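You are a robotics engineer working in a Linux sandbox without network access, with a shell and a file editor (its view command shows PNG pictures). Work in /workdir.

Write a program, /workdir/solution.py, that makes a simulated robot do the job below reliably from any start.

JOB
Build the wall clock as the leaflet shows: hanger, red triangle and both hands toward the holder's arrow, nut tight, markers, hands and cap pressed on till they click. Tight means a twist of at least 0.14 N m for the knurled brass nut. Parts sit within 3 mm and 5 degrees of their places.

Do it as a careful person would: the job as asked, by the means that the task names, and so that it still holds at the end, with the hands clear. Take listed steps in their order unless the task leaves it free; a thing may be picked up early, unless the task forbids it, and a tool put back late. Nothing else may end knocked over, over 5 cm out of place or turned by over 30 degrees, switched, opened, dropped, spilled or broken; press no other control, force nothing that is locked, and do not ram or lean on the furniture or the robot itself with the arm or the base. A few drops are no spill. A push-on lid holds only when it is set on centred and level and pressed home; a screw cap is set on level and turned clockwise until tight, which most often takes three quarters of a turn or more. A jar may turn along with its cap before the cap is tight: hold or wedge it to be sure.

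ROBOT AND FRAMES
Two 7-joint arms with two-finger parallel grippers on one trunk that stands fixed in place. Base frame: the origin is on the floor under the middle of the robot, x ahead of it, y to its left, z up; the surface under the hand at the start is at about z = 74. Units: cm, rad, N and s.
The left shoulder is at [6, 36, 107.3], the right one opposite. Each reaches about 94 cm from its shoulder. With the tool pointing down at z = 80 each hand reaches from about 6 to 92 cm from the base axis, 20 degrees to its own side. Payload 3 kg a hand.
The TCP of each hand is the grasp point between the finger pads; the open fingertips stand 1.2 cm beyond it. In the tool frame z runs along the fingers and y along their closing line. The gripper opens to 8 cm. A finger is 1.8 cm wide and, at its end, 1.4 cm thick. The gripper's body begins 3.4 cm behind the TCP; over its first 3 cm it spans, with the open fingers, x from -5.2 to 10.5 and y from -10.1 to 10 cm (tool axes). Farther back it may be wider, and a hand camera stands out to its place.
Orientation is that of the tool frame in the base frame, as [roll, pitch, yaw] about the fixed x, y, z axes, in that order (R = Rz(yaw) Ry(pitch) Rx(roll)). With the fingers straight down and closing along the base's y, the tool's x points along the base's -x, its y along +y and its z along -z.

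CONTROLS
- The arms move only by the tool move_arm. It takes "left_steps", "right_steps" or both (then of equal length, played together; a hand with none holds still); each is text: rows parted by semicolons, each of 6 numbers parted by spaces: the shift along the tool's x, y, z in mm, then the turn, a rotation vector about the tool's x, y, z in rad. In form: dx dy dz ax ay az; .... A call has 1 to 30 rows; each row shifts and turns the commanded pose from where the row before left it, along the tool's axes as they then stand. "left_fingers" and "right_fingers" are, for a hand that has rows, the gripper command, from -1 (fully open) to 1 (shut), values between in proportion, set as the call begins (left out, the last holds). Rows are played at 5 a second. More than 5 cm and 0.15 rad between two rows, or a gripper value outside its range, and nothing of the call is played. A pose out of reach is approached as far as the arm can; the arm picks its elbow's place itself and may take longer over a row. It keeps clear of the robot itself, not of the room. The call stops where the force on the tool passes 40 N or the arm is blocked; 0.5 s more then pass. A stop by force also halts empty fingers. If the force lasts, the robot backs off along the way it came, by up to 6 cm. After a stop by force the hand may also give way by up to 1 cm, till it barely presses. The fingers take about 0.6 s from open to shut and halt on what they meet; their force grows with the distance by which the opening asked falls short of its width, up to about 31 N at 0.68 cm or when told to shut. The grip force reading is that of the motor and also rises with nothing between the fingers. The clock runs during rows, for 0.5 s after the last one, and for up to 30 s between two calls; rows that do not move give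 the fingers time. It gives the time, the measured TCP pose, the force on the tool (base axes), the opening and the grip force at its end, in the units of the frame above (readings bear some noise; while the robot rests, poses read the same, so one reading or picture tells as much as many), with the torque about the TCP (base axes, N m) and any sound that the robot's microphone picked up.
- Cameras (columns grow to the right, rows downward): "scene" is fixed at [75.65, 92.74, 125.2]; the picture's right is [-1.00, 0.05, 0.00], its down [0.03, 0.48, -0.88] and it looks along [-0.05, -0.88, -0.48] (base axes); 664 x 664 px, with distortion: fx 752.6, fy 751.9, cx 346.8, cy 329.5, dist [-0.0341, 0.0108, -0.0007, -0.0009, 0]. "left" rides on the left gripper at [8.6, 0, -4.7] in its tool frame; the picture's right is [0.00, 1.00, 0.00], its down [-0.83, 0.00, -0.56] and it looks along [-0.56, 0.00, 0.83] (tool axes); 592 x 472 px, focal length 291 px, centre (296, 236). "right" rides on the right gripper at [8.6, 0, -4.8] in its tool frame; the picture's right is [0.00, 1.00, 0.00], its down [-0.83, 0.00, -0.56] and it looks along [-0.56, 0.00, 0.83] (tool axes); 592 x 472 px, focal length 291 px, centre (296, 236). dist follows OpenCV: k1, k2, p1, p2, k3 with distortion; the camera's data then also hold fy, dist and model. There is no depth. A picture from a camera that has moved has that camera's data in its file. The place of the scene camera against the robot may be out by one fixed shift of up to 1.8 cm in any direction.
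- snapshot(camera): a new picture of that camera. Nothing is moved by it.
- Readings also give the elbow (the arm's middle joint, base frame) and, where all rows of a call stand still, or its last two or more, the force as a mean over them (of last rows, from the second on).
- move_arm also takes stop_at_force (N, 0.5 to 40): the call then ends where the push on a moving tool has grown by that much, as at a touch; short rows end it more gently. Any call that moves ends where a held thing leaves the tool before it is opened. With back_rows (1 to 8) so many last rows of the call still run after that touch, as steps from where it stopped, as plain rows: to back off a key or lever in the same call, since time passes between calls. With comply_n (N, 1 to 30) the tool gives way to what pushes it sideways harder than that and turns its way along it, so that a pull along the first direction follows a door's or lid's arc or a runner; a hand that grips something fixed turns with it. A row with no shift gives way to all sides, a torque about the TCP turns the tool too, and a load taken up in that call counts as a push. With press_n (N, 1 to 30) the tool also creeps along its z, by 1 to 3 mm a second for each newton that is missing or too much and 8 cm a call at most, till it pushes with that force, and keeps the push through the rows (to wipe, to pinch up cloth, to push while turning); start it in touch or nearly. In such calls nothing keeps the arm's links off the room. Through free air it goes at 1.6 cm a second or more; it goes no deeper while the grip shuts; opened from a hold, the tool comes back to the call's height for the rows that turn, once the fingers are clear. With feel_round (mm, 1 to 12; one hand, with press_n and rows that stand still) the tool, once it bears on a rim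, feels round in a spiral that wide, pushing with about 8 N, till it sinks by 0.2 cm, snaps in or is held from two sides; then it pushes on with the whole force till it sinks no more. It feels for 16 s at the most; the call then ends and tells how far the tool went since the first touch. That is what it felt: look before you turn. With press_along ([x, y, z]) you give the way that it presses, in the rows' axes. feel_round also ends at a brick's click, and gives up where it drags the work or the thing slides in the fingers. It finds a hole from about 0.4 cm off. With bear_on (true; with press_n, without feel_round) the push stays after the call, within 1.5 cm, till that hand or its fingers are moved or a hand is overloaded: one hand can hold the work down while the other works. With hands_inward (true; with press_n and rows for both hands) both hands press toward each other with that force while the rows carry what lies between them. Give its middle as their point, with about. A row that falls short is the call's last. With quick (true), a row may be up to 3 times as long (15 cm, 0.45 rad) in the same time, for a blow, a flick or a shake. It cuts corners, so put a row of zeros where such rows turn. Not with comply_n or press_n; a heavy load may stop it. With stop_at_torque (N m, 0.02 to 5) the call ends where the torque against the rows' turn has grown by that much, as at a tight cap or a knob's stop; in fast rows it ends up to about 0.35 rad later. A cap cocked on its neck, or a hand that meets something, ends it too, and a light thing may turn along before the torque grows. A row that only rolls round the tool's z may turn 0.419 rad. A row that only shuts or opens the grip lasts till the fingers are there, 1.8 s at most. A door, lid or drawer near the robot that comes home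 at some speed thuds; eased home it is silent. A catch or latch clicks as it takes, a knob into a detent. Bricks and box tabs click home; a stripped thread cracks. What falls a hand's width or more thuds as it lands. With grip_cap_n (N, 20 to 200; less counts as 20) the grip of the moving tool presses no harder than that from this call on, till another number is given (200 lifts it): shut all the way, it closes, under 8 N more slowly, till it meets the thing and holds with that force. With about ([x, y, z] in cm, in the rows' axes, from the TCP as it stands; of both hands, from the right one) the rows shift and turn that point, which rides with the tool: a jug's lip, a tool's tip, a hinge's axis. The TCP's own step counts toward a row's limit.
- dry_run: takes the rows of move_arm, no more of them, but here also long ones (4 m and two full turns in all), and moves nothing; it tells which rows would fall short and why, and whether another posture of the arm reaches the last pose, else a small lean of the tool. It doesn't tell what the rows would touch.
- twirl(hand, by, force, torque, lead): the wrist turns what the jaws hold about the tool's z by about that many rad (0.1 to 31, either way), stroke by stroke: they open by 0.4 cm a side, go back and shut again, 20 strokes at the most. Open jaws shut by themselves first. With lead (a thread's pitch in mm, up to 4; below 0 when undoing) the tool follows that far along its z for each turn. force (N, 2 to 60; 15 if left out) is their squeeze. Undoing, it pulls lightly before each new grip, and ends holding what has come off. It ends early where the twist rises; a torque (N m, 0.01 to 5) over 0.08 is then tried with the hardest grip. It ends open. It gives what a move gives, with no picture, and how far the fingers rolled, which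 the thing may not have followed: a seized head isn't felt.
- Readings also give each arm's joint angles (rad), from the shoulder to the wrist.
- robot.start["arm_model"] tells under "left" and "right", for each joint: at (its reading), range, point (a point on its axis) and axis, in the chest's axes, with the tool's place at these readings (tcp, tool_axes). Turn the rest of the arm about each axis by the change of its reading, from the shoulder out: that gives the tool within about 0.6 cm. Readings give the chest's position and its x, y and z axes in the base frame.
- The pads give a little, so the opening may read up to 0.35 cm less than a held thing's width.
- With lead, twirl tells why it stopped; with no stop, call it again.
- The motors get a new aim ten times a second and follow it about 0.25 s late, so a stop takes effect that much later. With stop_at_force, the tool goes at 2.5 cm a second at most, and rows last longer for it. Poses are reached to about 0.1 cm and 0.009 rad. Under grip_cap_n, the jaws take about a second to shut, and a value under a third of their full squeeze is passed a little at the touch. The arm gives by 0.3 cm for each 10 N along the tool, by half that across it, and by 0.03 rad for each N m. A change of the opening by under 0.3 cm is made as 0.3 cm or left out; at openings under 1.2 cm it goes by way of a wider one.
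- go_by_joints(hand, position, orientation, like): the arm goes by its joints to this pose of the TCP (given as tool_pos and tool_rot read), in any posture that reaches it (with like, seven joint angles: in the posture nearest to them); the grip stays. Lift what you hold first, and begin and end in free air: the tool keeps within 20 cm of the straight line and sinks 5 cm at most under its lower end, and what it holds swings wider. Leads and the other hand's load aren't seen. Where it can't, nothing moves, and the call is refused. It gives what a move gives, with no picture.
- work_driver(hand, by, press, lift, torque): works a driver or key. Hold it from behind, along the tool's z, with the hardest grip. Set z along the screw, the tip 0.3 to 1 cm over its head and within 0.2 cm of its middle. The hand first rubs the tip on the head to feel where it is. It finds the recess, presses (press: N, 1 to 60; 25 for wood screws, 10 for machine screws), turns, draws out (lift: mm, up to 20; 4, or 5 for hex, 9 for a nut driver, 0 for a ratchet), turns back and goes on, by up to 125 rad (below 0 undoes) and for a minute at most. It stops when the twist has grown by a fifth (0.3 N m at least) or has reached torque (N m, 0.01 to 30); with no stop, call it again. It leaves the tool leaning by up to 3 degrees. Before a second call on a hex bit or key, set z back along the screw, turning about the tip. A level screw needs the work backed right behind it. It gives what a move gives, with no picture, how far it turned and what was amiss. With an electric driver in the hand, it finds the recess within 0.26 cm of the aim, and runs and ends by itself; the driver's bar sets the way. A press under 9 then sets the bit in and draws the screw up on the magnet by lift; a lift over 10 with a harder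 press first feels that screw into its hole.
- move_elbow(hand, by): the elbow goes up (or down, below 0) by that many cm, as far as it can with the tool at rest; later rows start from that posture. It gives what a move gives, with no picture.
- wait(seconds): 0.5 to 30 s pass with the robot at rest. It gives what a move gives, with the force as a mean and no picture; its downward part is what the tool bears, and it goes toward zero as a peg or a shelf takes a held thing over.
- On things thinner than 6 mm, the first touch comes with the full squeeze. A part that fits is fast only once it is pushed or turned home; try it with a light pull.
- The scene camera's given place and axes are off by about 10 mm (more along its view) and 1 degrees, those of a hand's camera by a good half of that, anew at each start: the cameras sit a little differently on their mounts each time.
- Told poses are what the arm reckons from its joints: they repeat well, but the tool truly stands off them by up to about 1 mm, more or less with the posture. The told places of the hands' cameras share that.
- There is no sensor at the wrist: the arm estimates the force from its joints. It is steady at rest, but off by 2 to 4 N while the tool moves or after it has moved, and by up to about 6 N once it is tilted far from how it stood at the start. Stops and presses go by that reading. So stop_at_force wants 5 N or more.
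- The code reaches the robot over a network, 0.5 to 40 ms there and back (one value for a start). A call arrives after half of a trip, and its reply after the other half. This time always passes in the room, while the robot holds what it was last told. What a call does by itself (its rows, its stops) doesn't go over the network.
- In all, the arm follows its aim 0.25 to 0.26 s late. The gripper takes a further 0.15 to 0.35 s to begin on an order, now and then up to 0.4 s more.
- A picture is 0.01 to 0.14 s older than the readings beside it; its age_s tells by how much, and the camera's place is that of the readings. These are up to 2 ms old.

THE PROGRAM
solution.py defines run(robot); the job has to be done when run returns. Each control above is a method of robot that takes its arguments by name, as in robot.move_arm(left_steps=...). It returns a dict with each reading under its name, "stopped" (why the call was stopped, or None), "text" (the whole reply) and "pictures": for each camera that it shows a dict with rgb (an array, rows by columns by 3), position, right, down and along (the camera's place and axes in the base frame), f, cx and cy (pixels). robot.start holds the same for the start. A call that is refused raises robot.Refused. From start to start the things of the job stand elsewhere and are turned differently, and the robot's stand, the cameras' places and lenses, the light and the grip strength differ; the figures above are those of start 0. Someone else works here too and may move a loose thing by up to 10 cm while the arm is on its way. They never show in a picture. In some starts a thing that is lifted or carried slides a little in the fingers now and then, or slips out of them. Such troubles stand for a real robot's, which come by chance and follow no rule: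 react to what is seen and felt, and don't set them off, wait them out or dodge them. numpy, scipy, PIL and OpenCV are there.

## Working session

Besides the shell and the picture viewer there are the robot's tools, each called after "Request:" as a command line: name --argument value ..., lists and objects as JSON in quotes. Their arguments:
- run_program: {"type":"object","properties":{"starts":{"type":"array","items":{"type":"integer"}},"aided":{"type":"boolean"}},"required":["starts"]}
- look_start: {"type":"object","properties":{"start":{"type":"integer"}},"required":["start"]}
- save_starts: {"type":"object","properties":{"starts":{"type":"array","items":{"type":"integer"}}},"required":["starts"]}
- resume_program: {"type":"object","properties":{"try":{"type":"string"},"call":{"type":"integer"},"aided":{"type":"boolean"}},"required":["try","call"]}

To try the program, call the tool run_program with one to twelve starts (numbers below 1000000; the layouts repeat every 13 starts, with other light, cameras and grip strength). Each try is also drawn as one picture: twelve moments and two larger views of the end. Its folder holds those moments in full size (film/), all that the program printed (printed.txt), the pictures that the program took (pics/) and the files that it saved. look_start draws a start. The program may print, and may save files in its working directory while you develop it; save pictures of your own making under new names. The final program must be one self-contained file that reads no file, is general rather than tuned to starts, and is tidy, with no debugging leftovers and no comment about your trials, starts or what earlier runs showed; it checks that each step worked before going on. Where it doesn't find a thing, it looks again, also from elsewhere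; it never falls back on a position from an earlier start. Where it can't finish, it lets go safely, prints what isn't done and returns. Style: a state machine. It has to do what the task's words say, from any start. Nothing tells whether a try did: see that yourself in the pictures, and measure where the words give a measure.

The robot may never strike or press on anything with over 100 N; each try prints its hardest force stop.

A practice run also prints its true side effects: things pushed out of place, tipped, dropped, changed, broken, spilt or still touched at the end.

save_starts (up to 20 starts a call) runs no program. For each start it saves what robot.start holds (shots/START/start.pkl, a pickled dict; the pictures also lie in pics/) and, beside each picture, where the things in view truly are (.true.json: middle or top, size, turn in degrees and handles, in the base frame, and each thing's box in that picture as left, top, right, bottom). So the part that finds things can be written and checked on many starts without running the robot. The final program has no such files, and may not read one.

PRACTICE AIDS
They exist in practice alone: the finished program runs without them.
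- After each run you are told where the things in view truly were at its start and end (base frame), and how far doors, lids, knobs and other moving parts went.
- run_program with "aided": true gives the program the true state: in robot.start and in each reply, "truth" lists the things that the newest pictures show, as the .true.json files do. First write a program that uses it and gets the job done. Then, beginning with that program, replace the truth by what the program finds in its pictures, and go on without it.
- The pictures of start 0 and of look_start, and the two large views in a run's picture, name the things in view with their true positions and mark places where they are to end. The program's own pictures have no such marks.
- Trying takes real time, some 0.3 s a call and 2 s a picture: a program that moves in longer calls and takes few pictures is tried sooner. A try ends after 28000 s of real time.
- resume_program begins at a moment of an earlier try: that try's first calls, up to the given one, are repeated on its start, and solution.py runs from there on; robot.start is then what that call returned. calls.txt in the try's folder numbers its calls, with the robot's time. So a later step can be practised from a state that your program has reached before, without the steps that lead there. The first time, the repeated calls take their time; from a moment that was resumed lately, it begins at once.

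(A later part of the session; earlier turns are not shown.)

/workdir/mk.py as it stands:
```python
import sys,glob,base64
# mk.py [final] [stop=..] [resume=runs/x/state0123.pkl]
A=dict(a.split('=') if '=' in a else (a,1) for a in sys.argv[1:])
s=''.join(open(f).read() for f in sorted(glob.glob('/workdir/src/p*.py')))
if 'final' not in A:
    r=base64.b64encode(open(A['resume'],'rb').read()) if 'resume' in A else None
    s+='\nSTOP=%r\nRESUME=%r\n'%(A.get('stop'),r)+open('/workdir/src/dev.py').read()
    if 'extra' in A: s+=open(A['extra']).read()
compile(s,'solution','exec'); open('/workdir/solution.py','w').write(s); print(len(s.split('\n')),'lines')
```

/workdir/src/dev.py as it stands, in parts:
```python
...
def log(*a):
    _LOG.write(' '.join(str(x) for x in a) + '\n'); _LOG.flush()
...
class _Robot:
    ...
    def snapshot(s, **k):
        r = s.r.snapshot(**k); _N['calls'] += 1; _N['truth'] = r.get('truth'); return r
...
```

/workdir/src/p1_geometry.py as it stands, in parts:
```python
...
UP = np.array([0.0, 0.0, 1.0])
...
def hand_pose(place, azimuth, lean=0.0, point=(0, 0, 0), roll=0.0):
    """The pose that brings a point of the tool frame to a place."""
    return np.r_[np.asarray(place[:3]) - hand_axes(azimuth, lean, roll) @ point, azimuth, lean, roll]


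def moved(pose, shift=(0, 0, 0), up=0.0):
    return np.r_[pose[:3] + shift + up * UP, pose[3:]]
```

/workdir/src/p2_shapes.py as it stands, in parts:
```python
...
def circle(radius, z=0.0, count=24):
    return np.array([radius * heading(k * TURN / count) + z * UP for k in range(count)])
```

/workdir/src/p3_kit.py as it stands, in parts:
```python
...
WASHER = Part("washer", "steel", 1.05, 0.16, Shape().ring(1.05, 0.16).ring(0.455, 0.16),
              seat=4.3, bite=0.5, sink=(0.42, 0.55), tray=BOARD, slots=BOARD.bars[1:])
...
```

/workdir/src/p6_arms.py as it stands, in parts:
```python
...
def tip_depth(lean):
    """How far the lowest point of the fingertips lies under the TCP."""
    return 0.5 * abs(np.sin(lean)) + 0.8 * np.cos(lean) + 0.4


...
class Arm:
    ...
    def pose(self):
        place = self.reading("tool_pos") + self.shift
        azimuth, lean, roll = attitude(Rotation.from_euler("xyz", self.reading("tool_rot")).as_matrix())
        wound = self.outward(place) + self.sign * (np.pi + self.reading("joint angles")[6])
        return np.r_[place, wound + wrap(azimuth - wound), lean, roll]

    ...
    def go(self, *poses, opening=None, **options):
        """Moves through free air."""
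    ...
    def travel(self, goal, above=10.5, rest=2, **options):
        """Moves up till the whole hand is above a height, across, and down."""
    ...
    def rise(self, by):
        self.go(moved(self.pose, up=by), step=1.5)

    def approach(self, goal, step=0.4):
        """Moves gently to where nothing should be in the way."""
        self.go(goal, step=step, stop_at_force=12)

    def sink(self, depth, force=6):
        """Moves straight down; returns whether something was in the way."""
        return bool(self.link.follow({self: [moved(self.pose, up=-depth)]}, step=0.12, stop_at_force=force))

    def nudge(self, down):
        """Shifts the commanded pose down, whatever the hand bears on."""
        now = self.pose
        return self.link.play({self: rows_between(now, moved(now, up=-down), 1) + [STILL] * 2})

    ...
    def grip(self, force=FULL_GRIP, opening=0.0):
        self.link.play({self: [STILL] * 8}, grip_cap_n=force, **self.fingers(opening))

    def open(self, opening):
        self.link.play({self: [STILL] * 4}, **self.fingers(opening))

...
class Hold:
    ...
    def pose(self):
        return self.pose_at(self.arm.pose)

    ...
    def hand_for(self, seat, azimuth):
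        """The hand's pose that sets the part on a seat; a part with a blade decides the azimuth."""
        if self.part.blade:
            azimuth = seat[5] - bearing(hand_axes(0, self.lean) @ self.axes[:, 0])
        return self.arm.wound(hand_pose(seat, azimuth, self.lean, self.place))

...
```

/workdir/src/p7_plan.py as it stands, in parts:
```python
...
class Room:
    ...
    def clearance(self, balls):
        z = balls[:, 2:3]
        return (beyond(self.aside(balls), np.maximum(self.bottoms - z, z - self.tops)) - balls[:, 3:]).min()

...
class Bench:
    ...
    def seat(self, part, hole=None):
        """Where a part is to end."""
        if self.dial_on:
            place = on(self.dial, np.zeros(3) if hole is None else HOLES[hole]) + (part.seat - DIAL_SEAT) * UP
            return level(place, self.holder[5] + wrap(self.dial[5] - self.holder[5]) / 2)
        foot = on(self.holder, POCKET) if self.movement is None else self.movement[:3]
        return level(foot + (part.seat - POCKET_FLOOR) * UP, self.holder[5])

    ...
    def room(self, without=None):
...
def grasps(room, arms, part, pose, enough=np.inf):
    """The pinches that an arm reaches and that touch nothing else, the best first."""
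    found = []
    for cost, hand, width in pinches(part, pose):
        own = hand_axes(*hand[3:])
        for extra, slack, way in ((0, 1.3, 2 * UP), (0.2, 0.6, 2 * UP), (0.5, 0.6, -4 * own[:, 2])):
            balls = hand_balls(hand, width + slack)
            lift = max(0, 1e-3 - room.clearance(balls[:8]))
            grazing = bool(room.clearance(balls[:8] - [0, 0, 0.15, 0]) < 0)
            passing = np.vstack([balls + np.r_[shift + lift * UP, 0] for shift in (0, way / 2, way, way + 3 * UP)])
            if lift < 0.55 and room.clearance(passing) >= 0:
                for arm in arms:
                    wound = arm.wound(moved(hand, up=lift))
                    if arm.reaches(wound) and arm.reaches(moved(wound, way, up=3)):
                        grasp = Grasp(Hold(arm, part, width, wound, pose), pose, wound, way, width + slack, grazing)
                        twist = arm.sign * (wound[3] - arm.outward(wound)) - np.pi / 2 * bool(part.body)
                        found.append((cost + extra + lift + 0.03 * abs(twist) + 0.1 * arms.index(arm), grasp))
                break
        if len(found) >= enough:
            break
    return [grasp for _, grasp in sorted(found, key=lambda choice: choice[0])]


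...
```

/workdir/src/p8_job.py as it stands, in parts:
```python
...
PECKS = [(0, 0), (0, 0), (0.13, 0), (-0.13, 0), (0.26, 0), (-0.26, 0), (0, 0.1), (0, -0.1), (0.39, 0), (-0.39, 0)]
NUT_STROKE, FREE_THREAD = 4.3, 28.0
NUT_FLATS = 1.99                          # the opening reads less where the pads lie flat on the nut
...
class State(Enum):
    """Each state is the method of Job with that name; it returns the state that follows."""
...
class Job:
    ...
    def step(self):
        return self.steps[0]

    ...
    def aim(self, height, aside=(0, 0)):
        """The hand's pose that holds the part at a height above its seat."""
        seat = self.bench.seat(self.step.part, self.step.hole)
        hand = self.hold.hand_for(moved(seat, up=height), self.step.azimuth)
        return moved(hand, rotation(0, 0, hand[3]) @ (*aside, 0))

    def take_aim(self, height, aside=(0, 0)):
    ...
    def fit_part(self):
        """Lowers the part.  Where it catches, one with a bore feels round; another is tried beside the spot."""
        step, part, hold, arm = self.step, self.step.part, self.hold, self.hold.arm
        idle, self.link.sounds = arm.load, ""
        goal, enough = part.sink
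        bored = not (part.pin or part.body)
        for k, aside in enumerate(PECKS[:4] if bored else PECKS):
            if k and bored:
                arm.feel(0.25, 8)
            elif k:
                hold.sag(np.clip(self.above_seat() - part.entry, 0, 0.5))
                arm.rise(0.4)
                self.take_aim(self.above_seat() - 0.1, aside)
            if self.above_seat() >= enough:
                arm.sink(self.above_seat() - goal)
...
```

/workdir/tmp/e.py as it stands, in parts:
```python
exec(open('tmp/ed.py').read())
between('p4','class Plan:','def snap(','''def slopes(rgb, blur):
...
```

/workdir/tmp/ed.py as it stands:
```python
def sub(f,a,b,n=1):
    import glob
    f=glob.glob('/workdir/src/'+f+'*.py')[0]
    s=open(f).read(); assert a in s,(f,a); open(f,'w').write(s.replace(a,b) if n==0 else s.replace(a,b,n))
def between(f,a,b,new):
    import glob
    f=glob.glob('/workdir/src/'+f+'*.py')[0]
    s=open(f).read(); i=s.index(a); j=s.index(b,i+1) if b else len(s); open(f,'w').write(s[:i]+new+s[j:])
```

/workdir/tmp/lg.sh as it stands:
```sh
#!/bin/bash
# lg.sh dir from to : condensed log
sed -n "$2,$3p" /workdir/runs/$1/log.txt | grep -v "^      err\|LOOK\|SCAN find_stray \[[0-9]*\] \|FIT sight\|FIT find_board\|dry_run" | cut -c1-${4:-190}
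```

```bash
cd /workdir; tmp/lg.sh 041_start23 110 220 175 | grep -v "marker\|go_by" | tail -52; sed -n 1,91p src/p2*.py | grep -n "PAD_EDGES" ; grep -n -A3 "PAD_EDGES =" src/*.py; grep -n -B2 -A12 "FINGER" src/p4*.py | head -60
```

```text
   #246 l 11 [73.85 13.56 10.65] F [ 1.2 -0.7 -1. ] tz 0.03 op 3.43 0.2 left=0.15
   FIT pick_part [88] [73.78 13.57  4.3   0.    0.    0.  ] d [-0.03  0.01  0.    0.    0.    0.  ] 0.95 T washer [73.8, 13.5, 78.4] -68.0 0
   #248 l 4 [73.8  13.56  7.66] F [ 0.5 -0.3 -0.1] tz -0.03 op 3.43 0.0
   FIT pick_part [88, 89] [73.8  13.56  4.31  0.    0.    0.  ] d [ 0.02 -0.    0.01  0.    0.    0.  ] 0.88 T washer [73.8, 13.5, 78.4] -68.0 0
   #250 l 5 [73.81 13.51  6.05] F [0.4 0.2 0.2] tz 0.01 op 3.43 0.1 stop_at_force=12
   #251 l 8 [73.82 13.51  5.73] F [0.3 0.5 0.3] tz -0.11 op 3.43 0.1 stop_at_force=5 STOP stopped in row 7 (left hand): the force on the tool changed by as much as was asked; 
   #252 l 8 [73.47 13.53  5.86] F [-4.3 -0.3  1.3] tz 0.06 op 2.21 2.6 grip_cap_n=200 left=1.0 STOP stopped in row 1 (left hand): the force on the tool passed its limit at 40 
   #253 l 4 [73.61 13.61  7.75] F [ 0.  -0.3  0.1] tz -0.09 op 2.16 0.1
PRINT washer: the washer is not in the fingers
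STATE recover washer call 253 t 449.5
   #254 l 7 [73.3  12.37 15.07] F [ 0.7 -0.2 -1.6] tz -0.02 op 2.16 0.0
STATE find_part washer call 254 t 451.4
   #255 l 19 [59.06 66.   23.99] F [ 0.9 -0.3 -0.4] tz 0.04 op 2.16 0.1
   #256 r 19 [ 61.48 -10.12  35.16] F [-3.5 -6.9  1.5] tz 0.32 op 7.99 0.1 right=-1.0
   #259 r 5 [ 59.12 -66.06  23.95] F [-3.  -1.9  2.4] tz -0.01 op 7.99 0.1
   #260 l 19 [66.44 16.06 17.15] F [-0.2  0.5 -1.3] tz -0.01 op 7.99 0.1 left=-1.0
   #262 l 6 [69.1  14.86 11.12] F [-0.3  0.4 -0.9] tz 0.0 op 7.99 0.0 left=-1.0
   #264 l 14 [73.49 13.58 12.42] F [ 0.4  0.3 -0.9] tz 0.03 op 7.99 0.1 left=-1.0
   MEAS [92, 93] [73.36 13.45  4.3   0.    0.    0.  ] d [-0.   -0.01  0.    0.    0.    0.  ] 0.99 T washer [73.4, 13.4, 78.4] -81.0 0
   SCAN examine [92, 93] [73.36 13.45  4.3   0.    0.    0.  ] 0.36 T washer [73.4, 13.4, 78.4] -81.0 0
   GRASP left [73.36 13.45  5.66 60.   20.05 -0.  ] lean after 0.35 w 2.1 3.4000000000000004 [0. 0. 2.] cpu 0.7
STATE pick_part washer call 266 t 474.7
   #267 l 9 [73.32 13.47 10.67] F [-0.2 -0.6 -0.4] tz -0.06 op 3.36 0.0 left=0.15
   FIT pick_part [94] [73.39 13.45  4.3   0.    0.    0.  ] d [ 0.03  0.   -0.    0.    0.    0.  ] 0.88 T washer [73.4, 13.4, 78.4] -81.0 0
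   #269 l 5 [73.37 13.43  7.61] F [-0.6 -0.7 -0.1] tz -0.06 op 3.36 0.0
   FIT pick_part [94, 95] [73.39 13.46  4.3   0.    0.    0.  ] d [-0.    0.01  0.    0.    0.    0.  ] 0.83 T washer [73.4, 13.4, 78.4] -81.0 0
   #271 l 5 [73.37 13.43  6.01] F [-0.4 -0.5  0.2] tz -0.03 op 3.36 0.1 stop_at_force=12
   #272 l 8 [73.42 13.37  5.75] F [ 0.1 -0.5  1. ] tz -0.03 op 3.36 0.0 stop_at_force=5 STOP stopped in row 7 (left hand): the force on the tool changed by as much as was aske
   #273 l 8 [73.17 13.68  5.82] F [-13.1   5.1   6.5] tz 0.09 op 1.82 43.7 grip_cap_n=200 left=1.0
   #274 l 4 [73.33 13.52  7.7 ] F [-2.9  0.9  0. ] tz -0.06 op 1.82 44.3
STATE carry_part washer call 274 t 487.4
   #276 l 16 [73.09 14.96 11.14] F [ 0.   1.4 -0.7] tz 0.03 op 1.82 43.9
   MOVED steel washer [72.8, 15.0, 83.8] -172.0 1
   MEAS [96] [ 72.75  15.06   9.62  -1.3    4.49 -77.8 ] d [-0.26  0.09  0.   -0.51  4.48  0.  ] 0.55 T washer [72.8, 15.0, 83.8] -172.0 1
   #278 l 4 [73.31 14.81  9.66] F [ 0.1  0.8 -1. ] tz -0.12 op 1.82 44.0
   MOVED steel washer [73.1, 14.9, 82.3] -173.0 5
   MEAS [97] [ 73.02  14.93   8.12  -1.83   0.59 -78.29] d [-0.06  0.03  0.    0.    0.    0.  ] 0.75 T spacer [73.1, 14.9, 77.1] -78.0 0
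   #280 l 3 [73.4  14.86  9.45] F [ 0.2  0.5 -1. ] tz 0.06 op 1.82 43.9
STATE fit_part washer call 280 t 493.7
   #281 l 28 [73.34 14.82  6.18] F [ 0.2  1.  -1.4] tz -0.11 op 1.82 43.6 stop_at_force=6
   #282 l 4 [73.34 14.82  6.18] F [ 0.1  1.  -1.3] tz -0.11 op 3.02 0.1 left=0.25
   #283 l 5 [73.36 14.85 12.  ] F [ 0.7 -0.3 -0.7] tz -0.01 op 3.02 0.0
STATE check_part washer call 283 t 503.1
   MOVED steel washer [73.2, 14.9, 78.4] -173.0 0
   SCAN find_on_seat [98] [73.17 14.84  4.49  0.    0.   -0.18] 0.61 T washer [73.2, 14.9, 78.4] -173.0 0
   FIT find_on_seat [98] [73.19 14.88  4.52  0.23  1.29 -0.18] d [0.02 0.04 0.03 0.23 1.29 0.  ] 0.88 T washer [73.2, 14.9, 78.4] -173.0 0
STATE find_part nut call 284 t 503.1
   #285 l 19 [59.01 65.92 24.2 ] F [0.4 0.2 0.3] tz 0.07 op 3.02 0.1
src/p4_vision.py:5:PAD_EDGES = [((0.709, 0.75, 1.094), (0.709, 0.25, 1.094)),            # y counts from the pad's face
src/p4_vision.py-6-             ((0.915, 0.94, -0.35), (0.915, 0.94, 0.65)),
src/p4_vision.py-7-             ((-0.65, 0.801, -0.613), (0.6, 0.801, -0.613)),
src/p4_vision.py-8-             ((-0.863, 0.25, -0.559), (-0.863, 0.65, -0.559))]
```

```bash
cd /workdir; cat > tmp/x1.py <<'E'
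def HOOK(job, name):
    if name == 'carry_part':
        arm = job.hold.arm
        arm.travel(hand_pose(np.array([58., 3, 1.7]) + [0, 3, 0], 0.5, 0.35)); arm.sink(0.5); arm.open(3.4); arm.rise(5)
        def where():
            t = job.link.robot.r.snapshot(camera=arm.side)['truth']
            x = [x for x in t if 'washer' in x['name']][0]
            return np.array(x['centre']) - 74 * UP, x['tilt']
        for lean, pre, cap in list(product((0, 0.35, 0.6), (0, 0.25, 0.5), (20, 200))) * 2:
            p, _ = where()
            hand = hand_pose(np.r_[p[:2], tip_depth(lean)], 0.5, lean)
            arm.go(moved(hand, up=1.5), opening=3.0, step=1.5); arm.approach(moved(hand, up=0.4)); arm.sink(0.8, 5)
            z0, f0 = arm.pose[2], arm.load
            if pre: arm.nudge(pre)
            f1 = arm.load
            arm.grip(cap); z1, f2, o = arm.pose[2], arm.load, arm.opening
            try: arm.rise(2)
            except Trouble: pass
            q, tilt = where()
            log('PRINT TW', lean, pre, cap, 'z %.2f %.2f' % (z0 - tip_depth(lean), z1 - z0), 'F %.0f %.0f' % (f1 - f0, f2 - f0), 'op', o, arm.opening, q - p, tilt)
            if arm.opening > 1: arm.sink(2.1, 5)
            arm.open(3.0); arm.rise(4)
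        return State.DONE
E
python mk.py resume=runs/037_start23/state0190.pkl extra=tmp/x1.py
```

```text
2290 lines
```

Request:
resume_program --try "037_start23" --call 190 --aided true

```text
start 23: the program ran to its end; ended at 868 s after 383 calls; force stops 8, the hardest at 40 N; side effects: none; picture: runs/042_start23/film.png
truly, at the start (base frame, cm): clock movement middle [85.4, 35.6, 77.4], turned -4.0 degrees; red rubber spacer middle [74.9, -11.1, 75.8], turned -91.0 degrees; blue resin dial middle [66.5, 47.3, 80.5], turned -125.0 degrees; steel washer middle [74.8, -17.1, 75.7], turned -91.0 degrees; knurled brass nut middle [74.7, -23.1, 75.2], turned -91.0 degrees; large gold marker middle [58.0, -2.8, 75.6], turned -89.0 degrees; large gold marker middle [58.1, -7.0, 75.6], turned -89.0 degrees; large gold marker middle [62.4, -2.7, 75.6], turned -89.0 degrees; large gold marker middle [62.5, -6.9, 75.6], turned -89.0 degrees; small white marker middle [58.1, -11.2, 75.6], turned -89.0 degrees; small white marker middle [58.1, -15.4, 75.6], turned -89.0 degrees; small white marker middle [58.2, -19.6, 75.6], turned -89.0 degrees; small white marker middle [58.2, -23.8, 75.6], turned -89.0 degrees; small white marker middle [62.5, -11.1, 75.6], turned -89.0 degrees; small white marker middle [62.5, -15.3, 75.6], turned -89.0 degrees; small white marker middle [62.6, -19.5, 75.6], turned -89.0 degrees
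truly, at the end (base frame, cm): clock movement middle [74.2, 15.1, 78.3], turned -90.0 degrees; blue resin dial middle [73.0, 15.0, 77.8], turned -91.0 degrees; steel washer middle [61.8, 3.6, 74.1], turned -83.0 degrees; knurled brass nut middle [74.7, -23.1, 75.2], turned -91.0 degrees; large gold marker middle [58.0, -2.8, 75.6], turned -89.0 degrees; large gold marker middle [58.1, -7.0, 75.6], turned -89.0 degrees; large gold marker middle [62.4, -2.7, 75.6], turned -89.0 degrees; large gold marker middle [62.5, -6.9, 75.6], turned -89.0 degrees; small white marker middle [58.1, -11.2, 75.6], turned -89.0 degrees; small white marker middle [58.1, -15.4, 75.6], turned -89.0 degrees; small white marker middle [58.2, -19.6, 75.6], turned -89.0 degrees; small white marker middle [58.2, -23.8, 75.6], turned -89.0 degrees; small white marker middle [62.5, -11.1, 75.6], turned -89.0 degrees; small white marker middle [62.5, -15.3, 75.6], turned -89.0 degrees; small white marker middle [62.6, -19.5, 75.6], turned -89.0 degrees; small white marker middle [62.6, -23.7, 75.6], turned -89.0 degrees
not done: washer, nut, running the nut down, aligning the dial, tightening the nut, gold marker, gold marker, gold marker, gold marker, pressing the g
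```

```bash
cd /workdir; grep "TW\|Error" runs/042_start23/log.txt | sed "s/PRINT TW //" | sort | cut -c1-200
```

```text
0 0 20 z 0.02 0.01 F 0 0 op 1.87 1.87 [ 0.1 -0.2  1.9] 0
0 0 20 z 0.04 0.00 F 0 1 op 1.87 1.87 [0.1 0.  2. ] 0
0 0 200 z 0.02 0.00 F 0 0 op 1.85 1.85 [ 0.1 -0.2  2. ] 1
0 0 200 z 0.03 0.00 F 0 0 op 1.82 1.82 [ 0.1 -0.2  2. ] 0
0 0.25 20 z 0.05 -0.02 F 4 -1 op 2.62 2.62 [0. 0. 0.] 0
0 0.25 20 z 0.05 0.00 F 4 7 op 1.87 1.87 [ 0.  -0.2  1.7] 0
0 0.25 200 z 0.02 0.01 F 4 5 op 1.85 1.85 [ 0.1 -0.1  1.7] 0
0 0.25 200 z 0.05 0.00 F 4 2 op 1.85 1.85 [ 0.1 -0.1  0. ] 0
0 0.5 20 z 0.02 0.00 F 11 1 op 2.23 2.23 [0. 0. 0.] 0
0 0.5 20 z 0.04 0.01 F 11 2 op 2.23 2.23 [0. 0. 0.] 0
0 0.5 200 z 0.03 0.00 F 11 2 op 1.85 1.85 [ 0.2 -0.1  2. ] 0
0 0.5 200 z 0.04 0.01 F 11 -3 op 1.85 1.87 [ 0.1 -0.1  0. ] 0
0.35 0 20 z 0.14 0.00 F 0 0 op 1.85 1.85 [ 0.1 -0.1  2. ] 1
0.35 0 20 z 0.14 0.00 F 0 0 op 1.87 1.87 [ 0.  -0.1  2. ] 0
0.35 0 200 z 0.13 0.01 F 0 1 op 1.8 0.0 [ 0.1 -0.1  0. ] 0
0.35 0 200 z 0.16 0.02 F 0 0 op 1.8 0.0 [0.7 0.3 0. ] 0
0.35 0.25 20 z 0.14 0.15 F 6 6 op 0.0 0.0 [0.3 0.  0. ] 0
0.35 0.25 20 z 0.16 0.00 F 4 6 op 1.85 0.86 [ 0.  -0.1  0. ] 0
0.35 0.25 200 z 0.12 0.19 F 4 1 op 0.0 0.0 [ 0.3 -0.1  0. ] 0
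0.35 0.25 200 z 0.15 -0.01 F 4 6 op 1.8 0.0 [0.2 0.  0. ] 0
0.35 0.5 20 z 0.14 0.01 F 9 8 op 1.87 1.87 [ 0.1 -0.1  1.5] 0
0.35 0.5 20 z 0.14 0.15 F 10 2 op 0.0 0.0 [ 0.1 -0.1  0. ] 0
0.35 0.5 200 z 0.13 0.01 F 10 9 op 1.82 1.82 [ 0.  -0.1  1.5] 0
0.35 0.5 200 z 0.16 0.11 F 10 4 op 2.23 2.23 [ 0.3 -0.5  0. ] 0
0.6 0 20 z 0.16 0.01 F 0 -0 op 1.87 1.15 [0.2 0.3 0. ] 0
0.6 0 20 z 0.18 0.00 F 0 -0 op 1.85 1.85 [ 0.  -0.1  2. ] 0
0.6 0 200 z 0.17 0.00 F 0 0 op 1.8 1.8 [ 0.  -0.1  2. ] 0
0.6 0 200 z 0.20 0.01 F 0 -3 op 1.8 1.8 [ 0.1 -0.1  1.9] 0
0.6 0.25 20 z 0.18 -0.01 F 6 5 op 1.85 1.85 [0.  0.  1.8] 0
0.6 0.25 20 z 0.19 -0.01 F 4 6 op 1.85 1.85 [0.1 0.  1.7] 0
0.6 0.25 200 z 0.18 -0.01 F 6 7 op 1.8 1.8 [ 0.  -0.1  1.7] 0
0.6 0.25 200 z 0.21 -0.01 F 6 8 op 1.8 1.8 [ 0.  -0.1  1.7] 0
0.6 0.5 20 z 0.18 -0.01 F 10 8 op 1.85 1.85 [ 0.  -0.1  1.5] 0
0.6 0.5 20 z 0.18 0.01 F 10 9 op 1.85 1.85 [ 0.  -0.2  1.4] 0
0.6 0.5 200 z 0.20 -0.02 F 10 9 op 1.8 1.8 [ 0.  -0.1  1.5] 0
0.6 0.5 200 z 0.20 0.00 F 10 9 op 1.8 1.8 [ 0.1 -0.2  1.5] 0
```

```bash
cd /workdir; cat > tmp/e1.py <<'E'
exec(open('tmp/ed.py').read())
sub('p7','''            if lift < 0.55 and room.clearance(passing) >= 0:
''','''            if lift < 0.55 and room.clearance(passing) >= 0:
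                if grazing and part is WASHER:    # it takes the pads' very ends, or their corners, right at its middle
                    cost = 6 * min(abs(hand[4]), 0.1 + abs(abs(hand[4]) - 0.6))
''')
sub('p8','''        for k, aside in enumerate(PECKS[:4] if bored else PECKS):''','''        for k, aside in enumerate(PECKS[:4] if bored else POCKET_PECKS if part.body else PECKS):''')
sub('p8','''NUT_STROKE, FREE''','''POCKET_PECKS = [(0, 0), (0, 0), *circle(0.09, count=4)[:, :2], *circle(0.17, count=6)[:, :2]]
NUT_STROKE, FREE''')
sub('p8','''        seat = self.bench.seat(self.step.part, self.step.hole)
        hand = self.hold.hand_for(''','''        seat = self.bench.seat(self.step.part, self.step.hole)
        if self.step.part.body:                   # it may have caught by its corners
            seat[5] += (0, -0.015, 0.015)[self.step.troubles % 3]
        hand = self.hold.hand_for(''')
E
python tmp/e1.py; grep -n -A5 "^def circle" src/*.py; sed -n 1,94p src/p3*.py | grep -v "^$" | head -70; python mk.py extra=tmp/drop.py
```

```text
src/p2_shapes.py:88:def circle(radius, z=0.0, count=24):
src/p2_shapes.py-89-    return np.array([radius * heading(k * TURN / count) + z * UP for k in range(count)])
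src/p2_shapes.py-90-
src/p2_shapes.py-91-
# ------------------------------------------------------------------------------------ the kit
WARM, DARK = (0.7, 0.0, -0.7), (-0.58, -0.58, -0.58)      # how wood and rubber differ from the rest
HOLDER_SIZE, HOLDER_TOP = (23.54, 21.05), 0.87
HOLDER_FACE = rectangle(*HOLDER_SIZE)
HOLDER = Shape(WARM).polygon(HOLDER_FACE, 0, BRIM, count=25)
POCKET = np.array([-1.25, 0.0, 0.03])                     # in the holder's frame; x is the arrow
POCKET_WIDTH, POCKET_FLOOR, POCKET_WALL = 7.0, HOLDER_TOP + POCKET[2], 1.7
POCKET_PLAY = 0.033                                       # how far the movement can turn in it, either way
POSTS, POST_TOP = [POCKET + (x, y, 0) for x, y in rectangle(11.04, 11.04)], 3.25
CLAMPS, SCREWS = (2.35, 25.4), [POCKET + (0, y, 0) for y in (-11.7, 11.7)]
ARROW = np.array([[9.5, 0.5, 0], [9.5, -0.5, 0], [10.2, 0, 0]])
SHAFT_BRASS, SHAFT_SLEEVE, SHAFT_TIP = 4.2, 5.25, 6.7     # their tops, above the movement's foot
MOVEMENT_FACE, MOVEMENT_TOP = rectangle(5.57, 5.57), 1.92
def with_case(shape):
    return shape.polygon(MOVEMENT_FACE, MOVEMENT_TOP, BRIM, 16).polygon(MOVEMENT_FACE, 0.17, FOOT, 16)
def with_hanger(shape):
    corners = [(3.2, -0.9), (5.2, -0.9), (5.2, 0.9), (3.2, 0.9)]
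    for start, end in zip(corners, corners[1:]):
        shape.line(start, end, 0.22, count=8)
    return shape.ring(0.39, 0.22, centre=(4.31, 0), count=12)
def with_shaft(shape):
    shape.wall(0.26, 4.4, 5.2).wall(0.16, 5.5, 6.4).ring(0.11, SHAFT_TIP - 0.03, (30, 90), count=16)
    return shape.ring(0.26, SHAFT_SLEEVE, BRIM, count=12, crease=True)
CASE, HANGER = with_case(Shape()), with_hanger(Shape())
IN_POCKET = Shape().polygon(MOVEMENT_FACE, MOVEMENT_TOP, BRIM, 16).wall(0.395, 2.3, 4.1).wall(0.26, 4.4, 5.2)
DIAL_RADIUS, DIAL_THICK, STAND_RADIUS = 9.5, 1.0, 4.2
DIAL_STAND, DIAL_SEAT = 7.0, 4.3                          # its face, on the stand and in place
TRIANGLE = [(4.27, -1.22), (6.36, 0.0), (4.27, 1.22)]
HOLES = circle(7.8, count=12)                             # counter-clockwise from the triangle
GOLD_HOLES, WHITE_HOLES = (0, 3, 9, 6), (1, 2, 11, 4, 10, 8, 5, 7)        # the far ones first
PIN, PIN_RADIUS = 0.75, 0.24
def dial_shape(filled=(), bare=False):
    """The dial, with its face's middle as origin and markers standing in some holes."""
    shape = Shape().ring(DIAL_RADIUS, 0, BRIM, count=120).ring(DIAL_RADIUS, -DIAL_THICK, FOOT, count=120)
    for k, hole in enumerate(HOLES[:, :2]):
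        gold = k in GOLD_HOLES
        if k in filled:
            shape.ring(0.75 if gold else 0.45, 1.08, (45, 90), hole, 12, crease=True)
            shape.ring(0.95 if gold else 0.65, 0.88, TOP, hole, 12)
        else:
            shape.ring(1.17 if gold else 0.62, 0, TOP, hole, 16).ring(0.285, 0, TOP, hole, 10)
    return (shape.ring(0.43, 0, count=16) if bare else shape).polygon(TRIANGLE, 0, count=6)
@dataclass(eq=False)
class Tray:
    name: str
    size: tuple
    top: float
    bars: tuple = ()               # the middles of the tops of the bars that carry its flat parts
BAR = (0.8, 3.9)
BOARD = Tray("parts board", (25, 11), 0.8, bars=((-9, 2.75, 0.8), (-3, 2.75, 0.8)))
BLOCK = Tray("marker block", (25, 8.4), 1.4)
ON_SIDE, FLIPPED = np.pi / 2, np.pi - 1e-3
@dataclass(eq=False)
class Part:
    """A part that is pinched, with the middle of its underside as origin."""
    name: str
    colour: str
    radius: float                  # where it is pinched
    height: float
    shape: Shape
    seat: float                    # where it ends
    bite: float                    # how far below its top the fingertips reach
    sink: tuple                    # heights over its seat: to which it is lowered, and at which it is on
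    tray: Tray = None
    slots: list = ()               # where it waits, in the tray's frame
    rests: tuple = (0.0,)          # the tilts at which it may lie after a fall
    holes: tuple = (None,)         # of the dial, which take it; None is the middle
    pin: float = 0.0
    body: float = 0.0              # half the width of a case under the pinched part
    blade: float = 0.0             # how far a blade or hanger stands out along its x
2295 lines
```

Request:
run_program --starts '[13,20,22,17,25]' --aided true

```text
start 13: the program ran to its end; ended at 653 s after 336 calls; force stops 0; side effects: none; picture: runs/043_start13/film.png
truly, at the start (base frame, cm): clock movement middle [80.4, 40.3, 77.4], turned -22.0 degrees; red rubber spacer middle [83.4, -7.6, 75.8], turned -92.0 degrees; blue resin dial middle [63.3, 42.1, 80.5], turned -84.0 degrees; steel washer middle [83.3, -13.6, 75.7], turned -92.0 degrees; knurled brass nut middle [83.1, -19.6, 75.2], turned -92.0 degrees; large gold marker middle [64.7, -4.8, 75.6], turned -100.0 degrees; large gold marker middle [63.9, -9.0, 75.6], turned -100.0 degrees; large gold marker middle [69.0, -5.6, 75.6], turned -100.0 degrees; large gold marker middle [68.2, -9.8, 75.6], turned -100.0 degrees; small white marker middle [63.1, -13.1, 75.6], turned -100.0 degrees; small white marker middle [62.4, -17.2, 75.6], turned -100.0 degrees; small white marker middle [61.6, -21.4, 75.6], turned -100.0 degrees; small white marker middle [60.9, -25.5, 75.6], turned -100.0 degrees; small white marker middle [67.5, -13.9, 75.6], turned -100.0 degrees; small white marker middle [66.7, -18.0, 75.6], turned -100.0 degrees; small white marker middle [65.9, -22.2, 75.6], turned -100.0 degrees
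truly, at the end (base frame, cm): clock movement middle [74.1, 15.1, 78.3], turned -90.0 degrees; red rubber spacer middle [73.7, 14.4, 78.2], turned 164.0 degrees; blue resin dial middle [63.3, 42.1, 80.5], turned -84.0 degrees; steel washer middle [83.3, -13.6, 75.7], turned -92.0 degrees; knurled brass nut middle [83.1, -19.6, 75.2], turned -92.0 degrees; large gold marker middle [64.7, -4.8, 75.6], turned -100.0 degrees; large gold marker middle [63.9, -9.0, 75.6], turned -100.0 degrees; large gold marker middle [69.0, -5.6, 75.6], turned -100.0 degrees; large gold marker middle [68.2, -9.8, 75.6], turned -100.0 degrees; small white marker middle [63.1, -13.1, 75.6], turned -100.0 degrees; small white marker middle [62.4, -17.2, 75.6], turned -100.0 degrees; small white marker middle [61.6, -21.4, 75.6], turned -100.0 degrees; small white marker middle [60.9, -25.5, 75.6], turned -100.0 degrees; small white marker middle [67.5, -13.9, 75.6], turned -100.0 degrees; small white marker middle [66.7, -18.0, 75.6], turned -100.0 degrees; small white marker middle [65.9, -22.2, 75.6], turned -100.0 degrees
movement: injected drop
red spacer: injected drop
red spacer: the red spacer is not in the fingers
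red spacer: the red spacer is not on its seat
red spacer: the left arm fell short
red spacer: the red spacer is nowhere in sight
red spacer: the red spacer is nowhere in sight
red spacer: the red spacer is nowhere in sight
not done: red spacer, dial, washer, nut, running the nut down, aligning the dial, tightening the nut, gold marker, gold marker, gold marker, gold mark

start 20: the program ran to its end; ended at 6355 s after 4796 calls; force stops 0; side effects: none; picture: runs/043_start20/film.png
truly, at the start (base frame, cm): clock movement middle [85.5, 40.0, 77.4], turned -2.0 degrees; red rubber spacer middle [85.2, -5.8, 75.8], turned -86.0 degrees; blue resin dial middle [68.3, 45.7, 80.5], turned -63.0 degrees; steel washer middle [85.5, -11.8, 75.7], turned -86.0 degrees; knurled brass nut middle [85.9, -17.8, 75.2], turned -86.0 degrees; large gold marker middle [66.3, -3.9, 75.6], turned -93.0 degrees; large gold marker middle [66.0, -8.1, 75.6], turned -93.0 degrees; large gold marker middle [70.7, -4.2, 75.6], turned -93.0 degrees; large gold marker middle [70.4, -8.4, 75.6], turned -93.0 degrees; small white marker middle [65.8, -12.3, 75.6], turned -93.0 degrees; small white marker middle [65.6, -16.5, 75.6], turned -93.0 degrees; small white marker middle [65.3, -20.7, 75.6], turned -93.0 degrees; small white marker middle [65.1, -24.9, 75.6], turned -93.0 degrees; small white marker middle [70.2, -12.6, 75.6], turned -93.0 degrees; small white marker middle [70.0, -16.7, 75.6], turned -93.0 degrees; small white marker middle [69.7, -20.9, 75.6], turned -93.0 degrees
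truly, at the end (base frame, cm): clock movement middle [74.1, 14.9, 78.3], turned -90.0 degrees; blue resin dial middle [72.9, 15.0, 77.8], turned -78.0 degrees; knurled brass nut middle [72.9, 15.0, 78.9], turned -66.0 degrees; large gold marker middle [66.3, -3.9, 75.6], turned -93.0 degrees; large gold marker middle [66.0, -8.1, 75.6], turned -93.0 degrees; large gold marker middle [70.7, -4.2, 75.6], turned -93.0 degrees; large gold marker middle [70.4, -8.4, 75.6], turned -93.0 degrees; small white marker middle [65.8, -12.3, 75.6], turned -93.0 degrees; small white marker middle [65.6, -16.5, 75.6], turned -93.0 degrees; small white marker middle [65.3, -20.7, 75.6], turned -93.0 degrees; small white marker middle [65.1, -24.9, 75.6], turned -93.0 degrees; small white marker middle [70.2, -12.6, 75.6], turned -93.0 degrees; small white marker middle [70.0, -16.7, 75.6], turned -93.0 degrees; small white marker middle [69.7, -20.9, 75.6], turned -93.0 degrees; small white marker middle [69.5, -25.1, 75.6], turned -93.0 degrees; short hour hand middle [79.0, -11.1, 75.2], turned -176.0 degrees
movement: injected drop
red spacer: injected drop
washer: injected drop
washer: the washer can't be reached
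washer: the washer is not in the fingers
nut: injected drop
tightening the nut: the nut does not come tight
tightening the nut: the nut does not come tight
tightening the nut: the nut does not come tight
tightening the nut: the nut does not come tight
tightening the nut: the nut does not come tight
tightening the nut: the nut does not come tight
tightening the nut: the nut does not come tight
tightening the nut: the nut does not come tight
tightening the nut: the nut does not come tight
tightening the nut: the nut does not come tight
tightening the nut: the nut does not come tight
tightening the nut: the nut does not come tight
tightening the nut: the nut does not come tight
tightening the nut: the nut does not come tight
tightening the nut: the nut does not come tight
tightening the nut: the nut does not come tight
not done: tightening the nut, gold marker, gold marker, gold marker, gold marker, pressing the gold markers, white marker, white marker, white marker,

start 22: the program ran to its end; ended at 3102 s after 1593 calls; force stops 0; side effects: none; picture: runs/043_start22/film.png
truly, at the start (base frame, cm): clock movement middle [83.4, 43.1, 77.4], turned 16.0 degrees; red rubber spacer middle [81.8, -10.3, 75.8], turned -99.0 degrees; blue resin dial middle [59.2, 44.7, 80.5], turned -100.0 degrees; steel washer middle [80.8, -16.2, 75.7], turned -99.0 degrees; knurled brass nut middle [79.8, -22.2, 75.2], turned -99.0 degrees; large gold marker middle [57.7, -3.9, 75.6], turned -89.0 degrees; large gold marker middle [57.8, -8.1, 75.6], turned -89.0 degrees; large gold marker middle [62.1, -3.8, 75.6], turned -89.0 degrees; large gold marker middle [62.2, -8.0, 75.6], turned -89.0 degrees; small white marker middle [57.9, -12.3, 75.6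], turned -89.0 degrees; small white marker middle [58.0, -16.5, 75.6], turned -89.0 degrees; small white marker middle [58.1, -20.7, 75.6], turned -89.0 degrees; small white marker middle [58.2, -24.9, 75.6], turned -89.0 degrees; small white marker middle [62.3, -12.2, 75.6], turned -89.0 degrees; small white marker middle [62.4, -16.4, 75.6], turned -89.0 degrees; small white marker middle [62.5, -20.6, 75.6], turned -89.0 degrees
truly, at the end (base frame, cm): clock movement middle [74.3, 15.0, 78.3], turned -90.0 degrees; blue resin dial middle [73.1, 15.0, 77.8], turned -89.0 degrees; knurled brass nut middle [73.1, 15.0, 78.9], turned -103.0 degrees; large gold marker middle [65.3, 14.9, 78.5], turned -35.0 degrees; large gold marker middle [80.9, 15.0, 78.5], turned -59.0 degrees; large gold marker middle [73.2, 7.2, 78.5], turned -2.0 degrees; large gold marker middle [73.1, 22.8, 78.5], turned -54.0 degrees; small white marker middle [79.8, 18.9, 78.5], turned -174.0 degrees; small white marker middle [66.3, 18.8, 78.5], turned 84.0 degrees; small white marker middle [79.9, 11.1, 78.5], turned -63.0 degrees; small white marker middle [77.1, 8.3, 78.5], turned -71.0 degrees; small white marker middle [69.3, 8.2, 78.5], turned -152.0 degrees; small white marker middle [77.0, 21.8, 78.5], turned -55.0 degrees; small white marker middle [69.2, 21.7, 78.5], turned -61.0 degrees; small white marker middle [66.4, 11.0, 78.5], turned -66.0 degrees; short hour hand middle [74.9, 15.0, 79.8], turned -91.0 degrees
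movement: injected drop
red spacer: injected drop
red spacer: the red spacer is no longer where it was
washer: injected drop
washer: the washer is not in the fingers
washer: the washer is not in the fingers
nut: injected drop
gold marker: injected drop
gold marker: the gold marker is no longer where it was
gold marker: the gold marker is no longer where it was
gold marker: the gold marker does not go on
gold marker: injected drop
white marker: injected drop
white marker: injected drop
white marker: the white marker is no longer where it was
white marker: the white marker is no longer where it was
white marker: the white marker is no longer where it was
white marker: injected drop
white marker: the white marker is no longer where it was
white marker: the white marker is no longer where it was
hour hand: injected drop
minute hand: injected drop
minute hand: the right arm was stopped: stopped in row 4 (right hand): the held thing left the tool; the commanded pose is now the measured one
minute hand: the minute hand can't be reached
minute hand: the minute hand is no longer where it was
minute hand: the right arm was stopped: stopped in row 5 (right hand): the force on the tool changed by as much as was asked; the commanded pose now l
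minute hand: the minute hand is not in the fingers
minute hand: the minute hand is not in the fingers
minute hand: the minute hand is not down on its seat
minute hand: the minute hand is not down on its seat
not done: minute hand, cap, last inspection

start 17: the program ran to its end; ended at 2215 s after 1163 calls; force stops 1, the hardest at 40 N; side effects: none; picture: runs/043_start17/film.png
truly, at the start (base frame, cm): clock movement middle [84.4, 42.8, 77.4], turned -38.0 degrees; red rubber spacer middle [80.0, -9.6, 75.8], turned -80.0 degrees; blue resin dial middle [64.9, 35.5, 80.5], turned -94.0 degrees; steel washer middle [81.1, -15.5, 75.7], turned -80.0 degrees; knurled brass nut middle [82.2, -21.4, 75.2], turned -80.0 degrees; large gold marker middle [59.4, -5.5, 75.6], turned -86.0 degrees; large gold marker middle [59.6, -9.7, 75.6], turned -86.0 degrees; large gold marker middle [63.8, -5.3, 75.6], turned -86.0 degrees; large gold marker middle [64.0, -9.5, 75.6], turned -86.0 degrees; small white marker middle [59.9, -13.9, 75.6], turned -86.0 degrees; small white marker middle [60.1, -18.1, 75.6], turned -86.0 degrees; small white marker middle [60.4, -22.3, 75.6], turned -86.0 degrees; small white marker middle [60.7, -26.5, 75.6], turned -86.0 degrees; small white marker middle [64.3, -13.7, 75.6], turned -86.0 degrees; small white marker middle [64.5, -17.8, 75.6], turned -86.0 degrees; small white marker middle [64.8, -22.0, 75.6], turned -86.0 degrees
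truly, at the end (base frame, cm): clock movement middle [74.2, 15.0, 78.3], turned -91.0 degrees; blue resin dial middle [73.0, 14.9, 77.8], turned -92.0 degrees; knurled brass nut middle [73.0, 15.0, 78.9], turned 6.0 degrees; large gold marker middle [72.7, 7.1, 78.5], turned -106.0 degrees; large gold marker middle [80.8, 14.6, 78.5], turned -60.0 degrees; large gold marker middle [65.2, 15.2, 78.5], turned 105.0 degrees; large gold marker middle [73.3, 22.7, 78.5], turned -55.0 degrees; small white marker middle [68.8, 8.3, 78.6], turned 77.0 degrees; small white marker middle [69.0, -32.9, 74.7], turned 136.0 degrees; small white marker middle [60.4, -22.3, 75.6], turned -86.0 degrees; small white marker middle [60.7, -26.5, 75.6], turned -86.0 degrees; small white marker middle [66.1, 11.3, 78.6], turned 84.0 degrees; small white marker middle [64.5, -17.8, 75.6], turned -86.0 degrees; small white marker middle [64.8, -22.0, 75.6], turned -86.0 degrees; small white marker middle [65.1, -26.2, 75.6], turned -86.0 degrees; short hour hand middle [74.7, -11.4, 75.2], turned -170.0 degrees
movement: injected drop
red spacer: injected drop
washer: injected drop
nut: injected drop
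gold marker: injected drop
gold marker: injected drop
white marker: injected drop
white marker: injected drop
white marker: injected drop
not done: white marker, white marker, white marker, white marker, white marker, white marker, pressing the white markers, hour hand, minute hand, cap,

start 25: the program ran to its end; ended at 802 s after 420 calls; force stops 0; side effects: none; picture: runs/043_start25/film.png
truly, at the start (base frame, cm): clock movement middle [82.8, 40.5, 77.4], turned -19.0 degrees; red rubber spacer middle [86.6, -8.5, 75.8], turned -92.0 degrees; blue resin dial middle [64.5, 40.4, 80.5], turned -70.0 degrees; steel washer middle [86.3, -14.5, 75.7], turned -92.0 degrees; knurled brass nut middle [86.1, -20.5, 75.2], turned -92.0 degrees; large gold marker middle [64.9, -9.6, 75.6], turned -97.0 degrees; large gold marker middle [64.5, -13.7, 75.6], turned -97.0 degrees; large gold marker middle [69.3, -10.1, 75.6], turned -97.0 degrees; large gold marker middle [68.8, -14.2, 75.6], turned -97.0 degrees; small white marker middle [64.0, -17.9, 75.6], turned -97.0 degrees; small white marker middle [63.5, -22.1, 75.6], turned -97.0 degrees; small white marker middle [63.0, -26.3, 75.6], turned -97.0 degrees; small white marker middle [62.6, -30.4, 75.6], turned -97.0 degrees; small white marker middle [68.4, -18.4, 75.6], turned -97.0 degrees; small white marker middle [67.9, -22.6, 75.6], turned -97.0 degrees; small white marker middle [67.4, -26.8, 75.6], turned -97.0 degrees
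truly, at the end (base frame, cm): clock movement middle [74.3, 14.9, 78.3], turned -90.0 degrees; red rubber spacer middle [75.2, 20.8, 75.1], turned 61.0 degrees; blue resin dial middle [64.5, 40.4, 80.5], turned -70.0 degrees; steel washer middle [86.3, -14.5, 75.7], turned -92.0 degrees; knurled brass nut middle [86.1, -20.5, 75.2], turned -92.0 degrees; large gold marker middle [64.9, -9.6, 75.6], turned -97.0 degrees; large gold marker middle [64.5, -13.7, 75.6], turned -97.0 degrees; large gold marker middle [69.3, -10.1, 75.6], turned -97.0 degrees; large gold marker middle [68.8, -14.2, 75.6], turned -97.0 degrees; small white marker middle [64.0, -17.9, 75.6], turned -97.0 degrees; small white marker middle [63.5, -22.1, 75.6], turned -97.0 degrees; small white marker middle [63.0, -26.3, 75.6], turned -97.0 degrees; small white marker middle [62.6, -30.4, 75.6], turned -97.0 degrees; small white marker middle [68.4, -18.4, 75.6], turned -97.0 degrees; small white marker middle [67.9, -22.6, 75.6], turned -97.0 degrees; small white marker middle [67.4, -26.8, 75.6], turned -97.0 degrees
movement: injected drop
red spacer: injected drop
red spacer: the red spacer is not on its seat
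red spacer: the left arm was stopped: stopped in row 6 (left hand): the force on the tool changed by as much as was asked; the commanded pose now lies
red spacer: the red spacer is not in the fingers
red spacer: the red spacer is not in the fingers
red spacer: the left arm was stopped: stopped in row 6 (left hand): the force on the tool changed by as much as was asked; the commanded pose now lies
red spacer: the red spacer is not in the fingers
red spacer: the red spacer is not in the fingers
red spacer: the red spacer is not in the fingers
red spacer: the red spacer is not in the fingers
red spacer: the red spacer is not in the fingers
red spacer: the red spacer is not in the fingers
red spacer: the red spacer is not in the fingers
red spacer: the left arm was stopped: stopped in row 6 (left hand): the force on the tool changed by as much as was asked; the commanded pose now lies
red spacer: the red spacer is not in the fingers
red spacer: the red spacer is not in the fingers
not done: red spacer, dial, washer, nut, running the nut down, aligning the dial, tightening the nut, gold marker, gold marker, gold marker, gold mark
```

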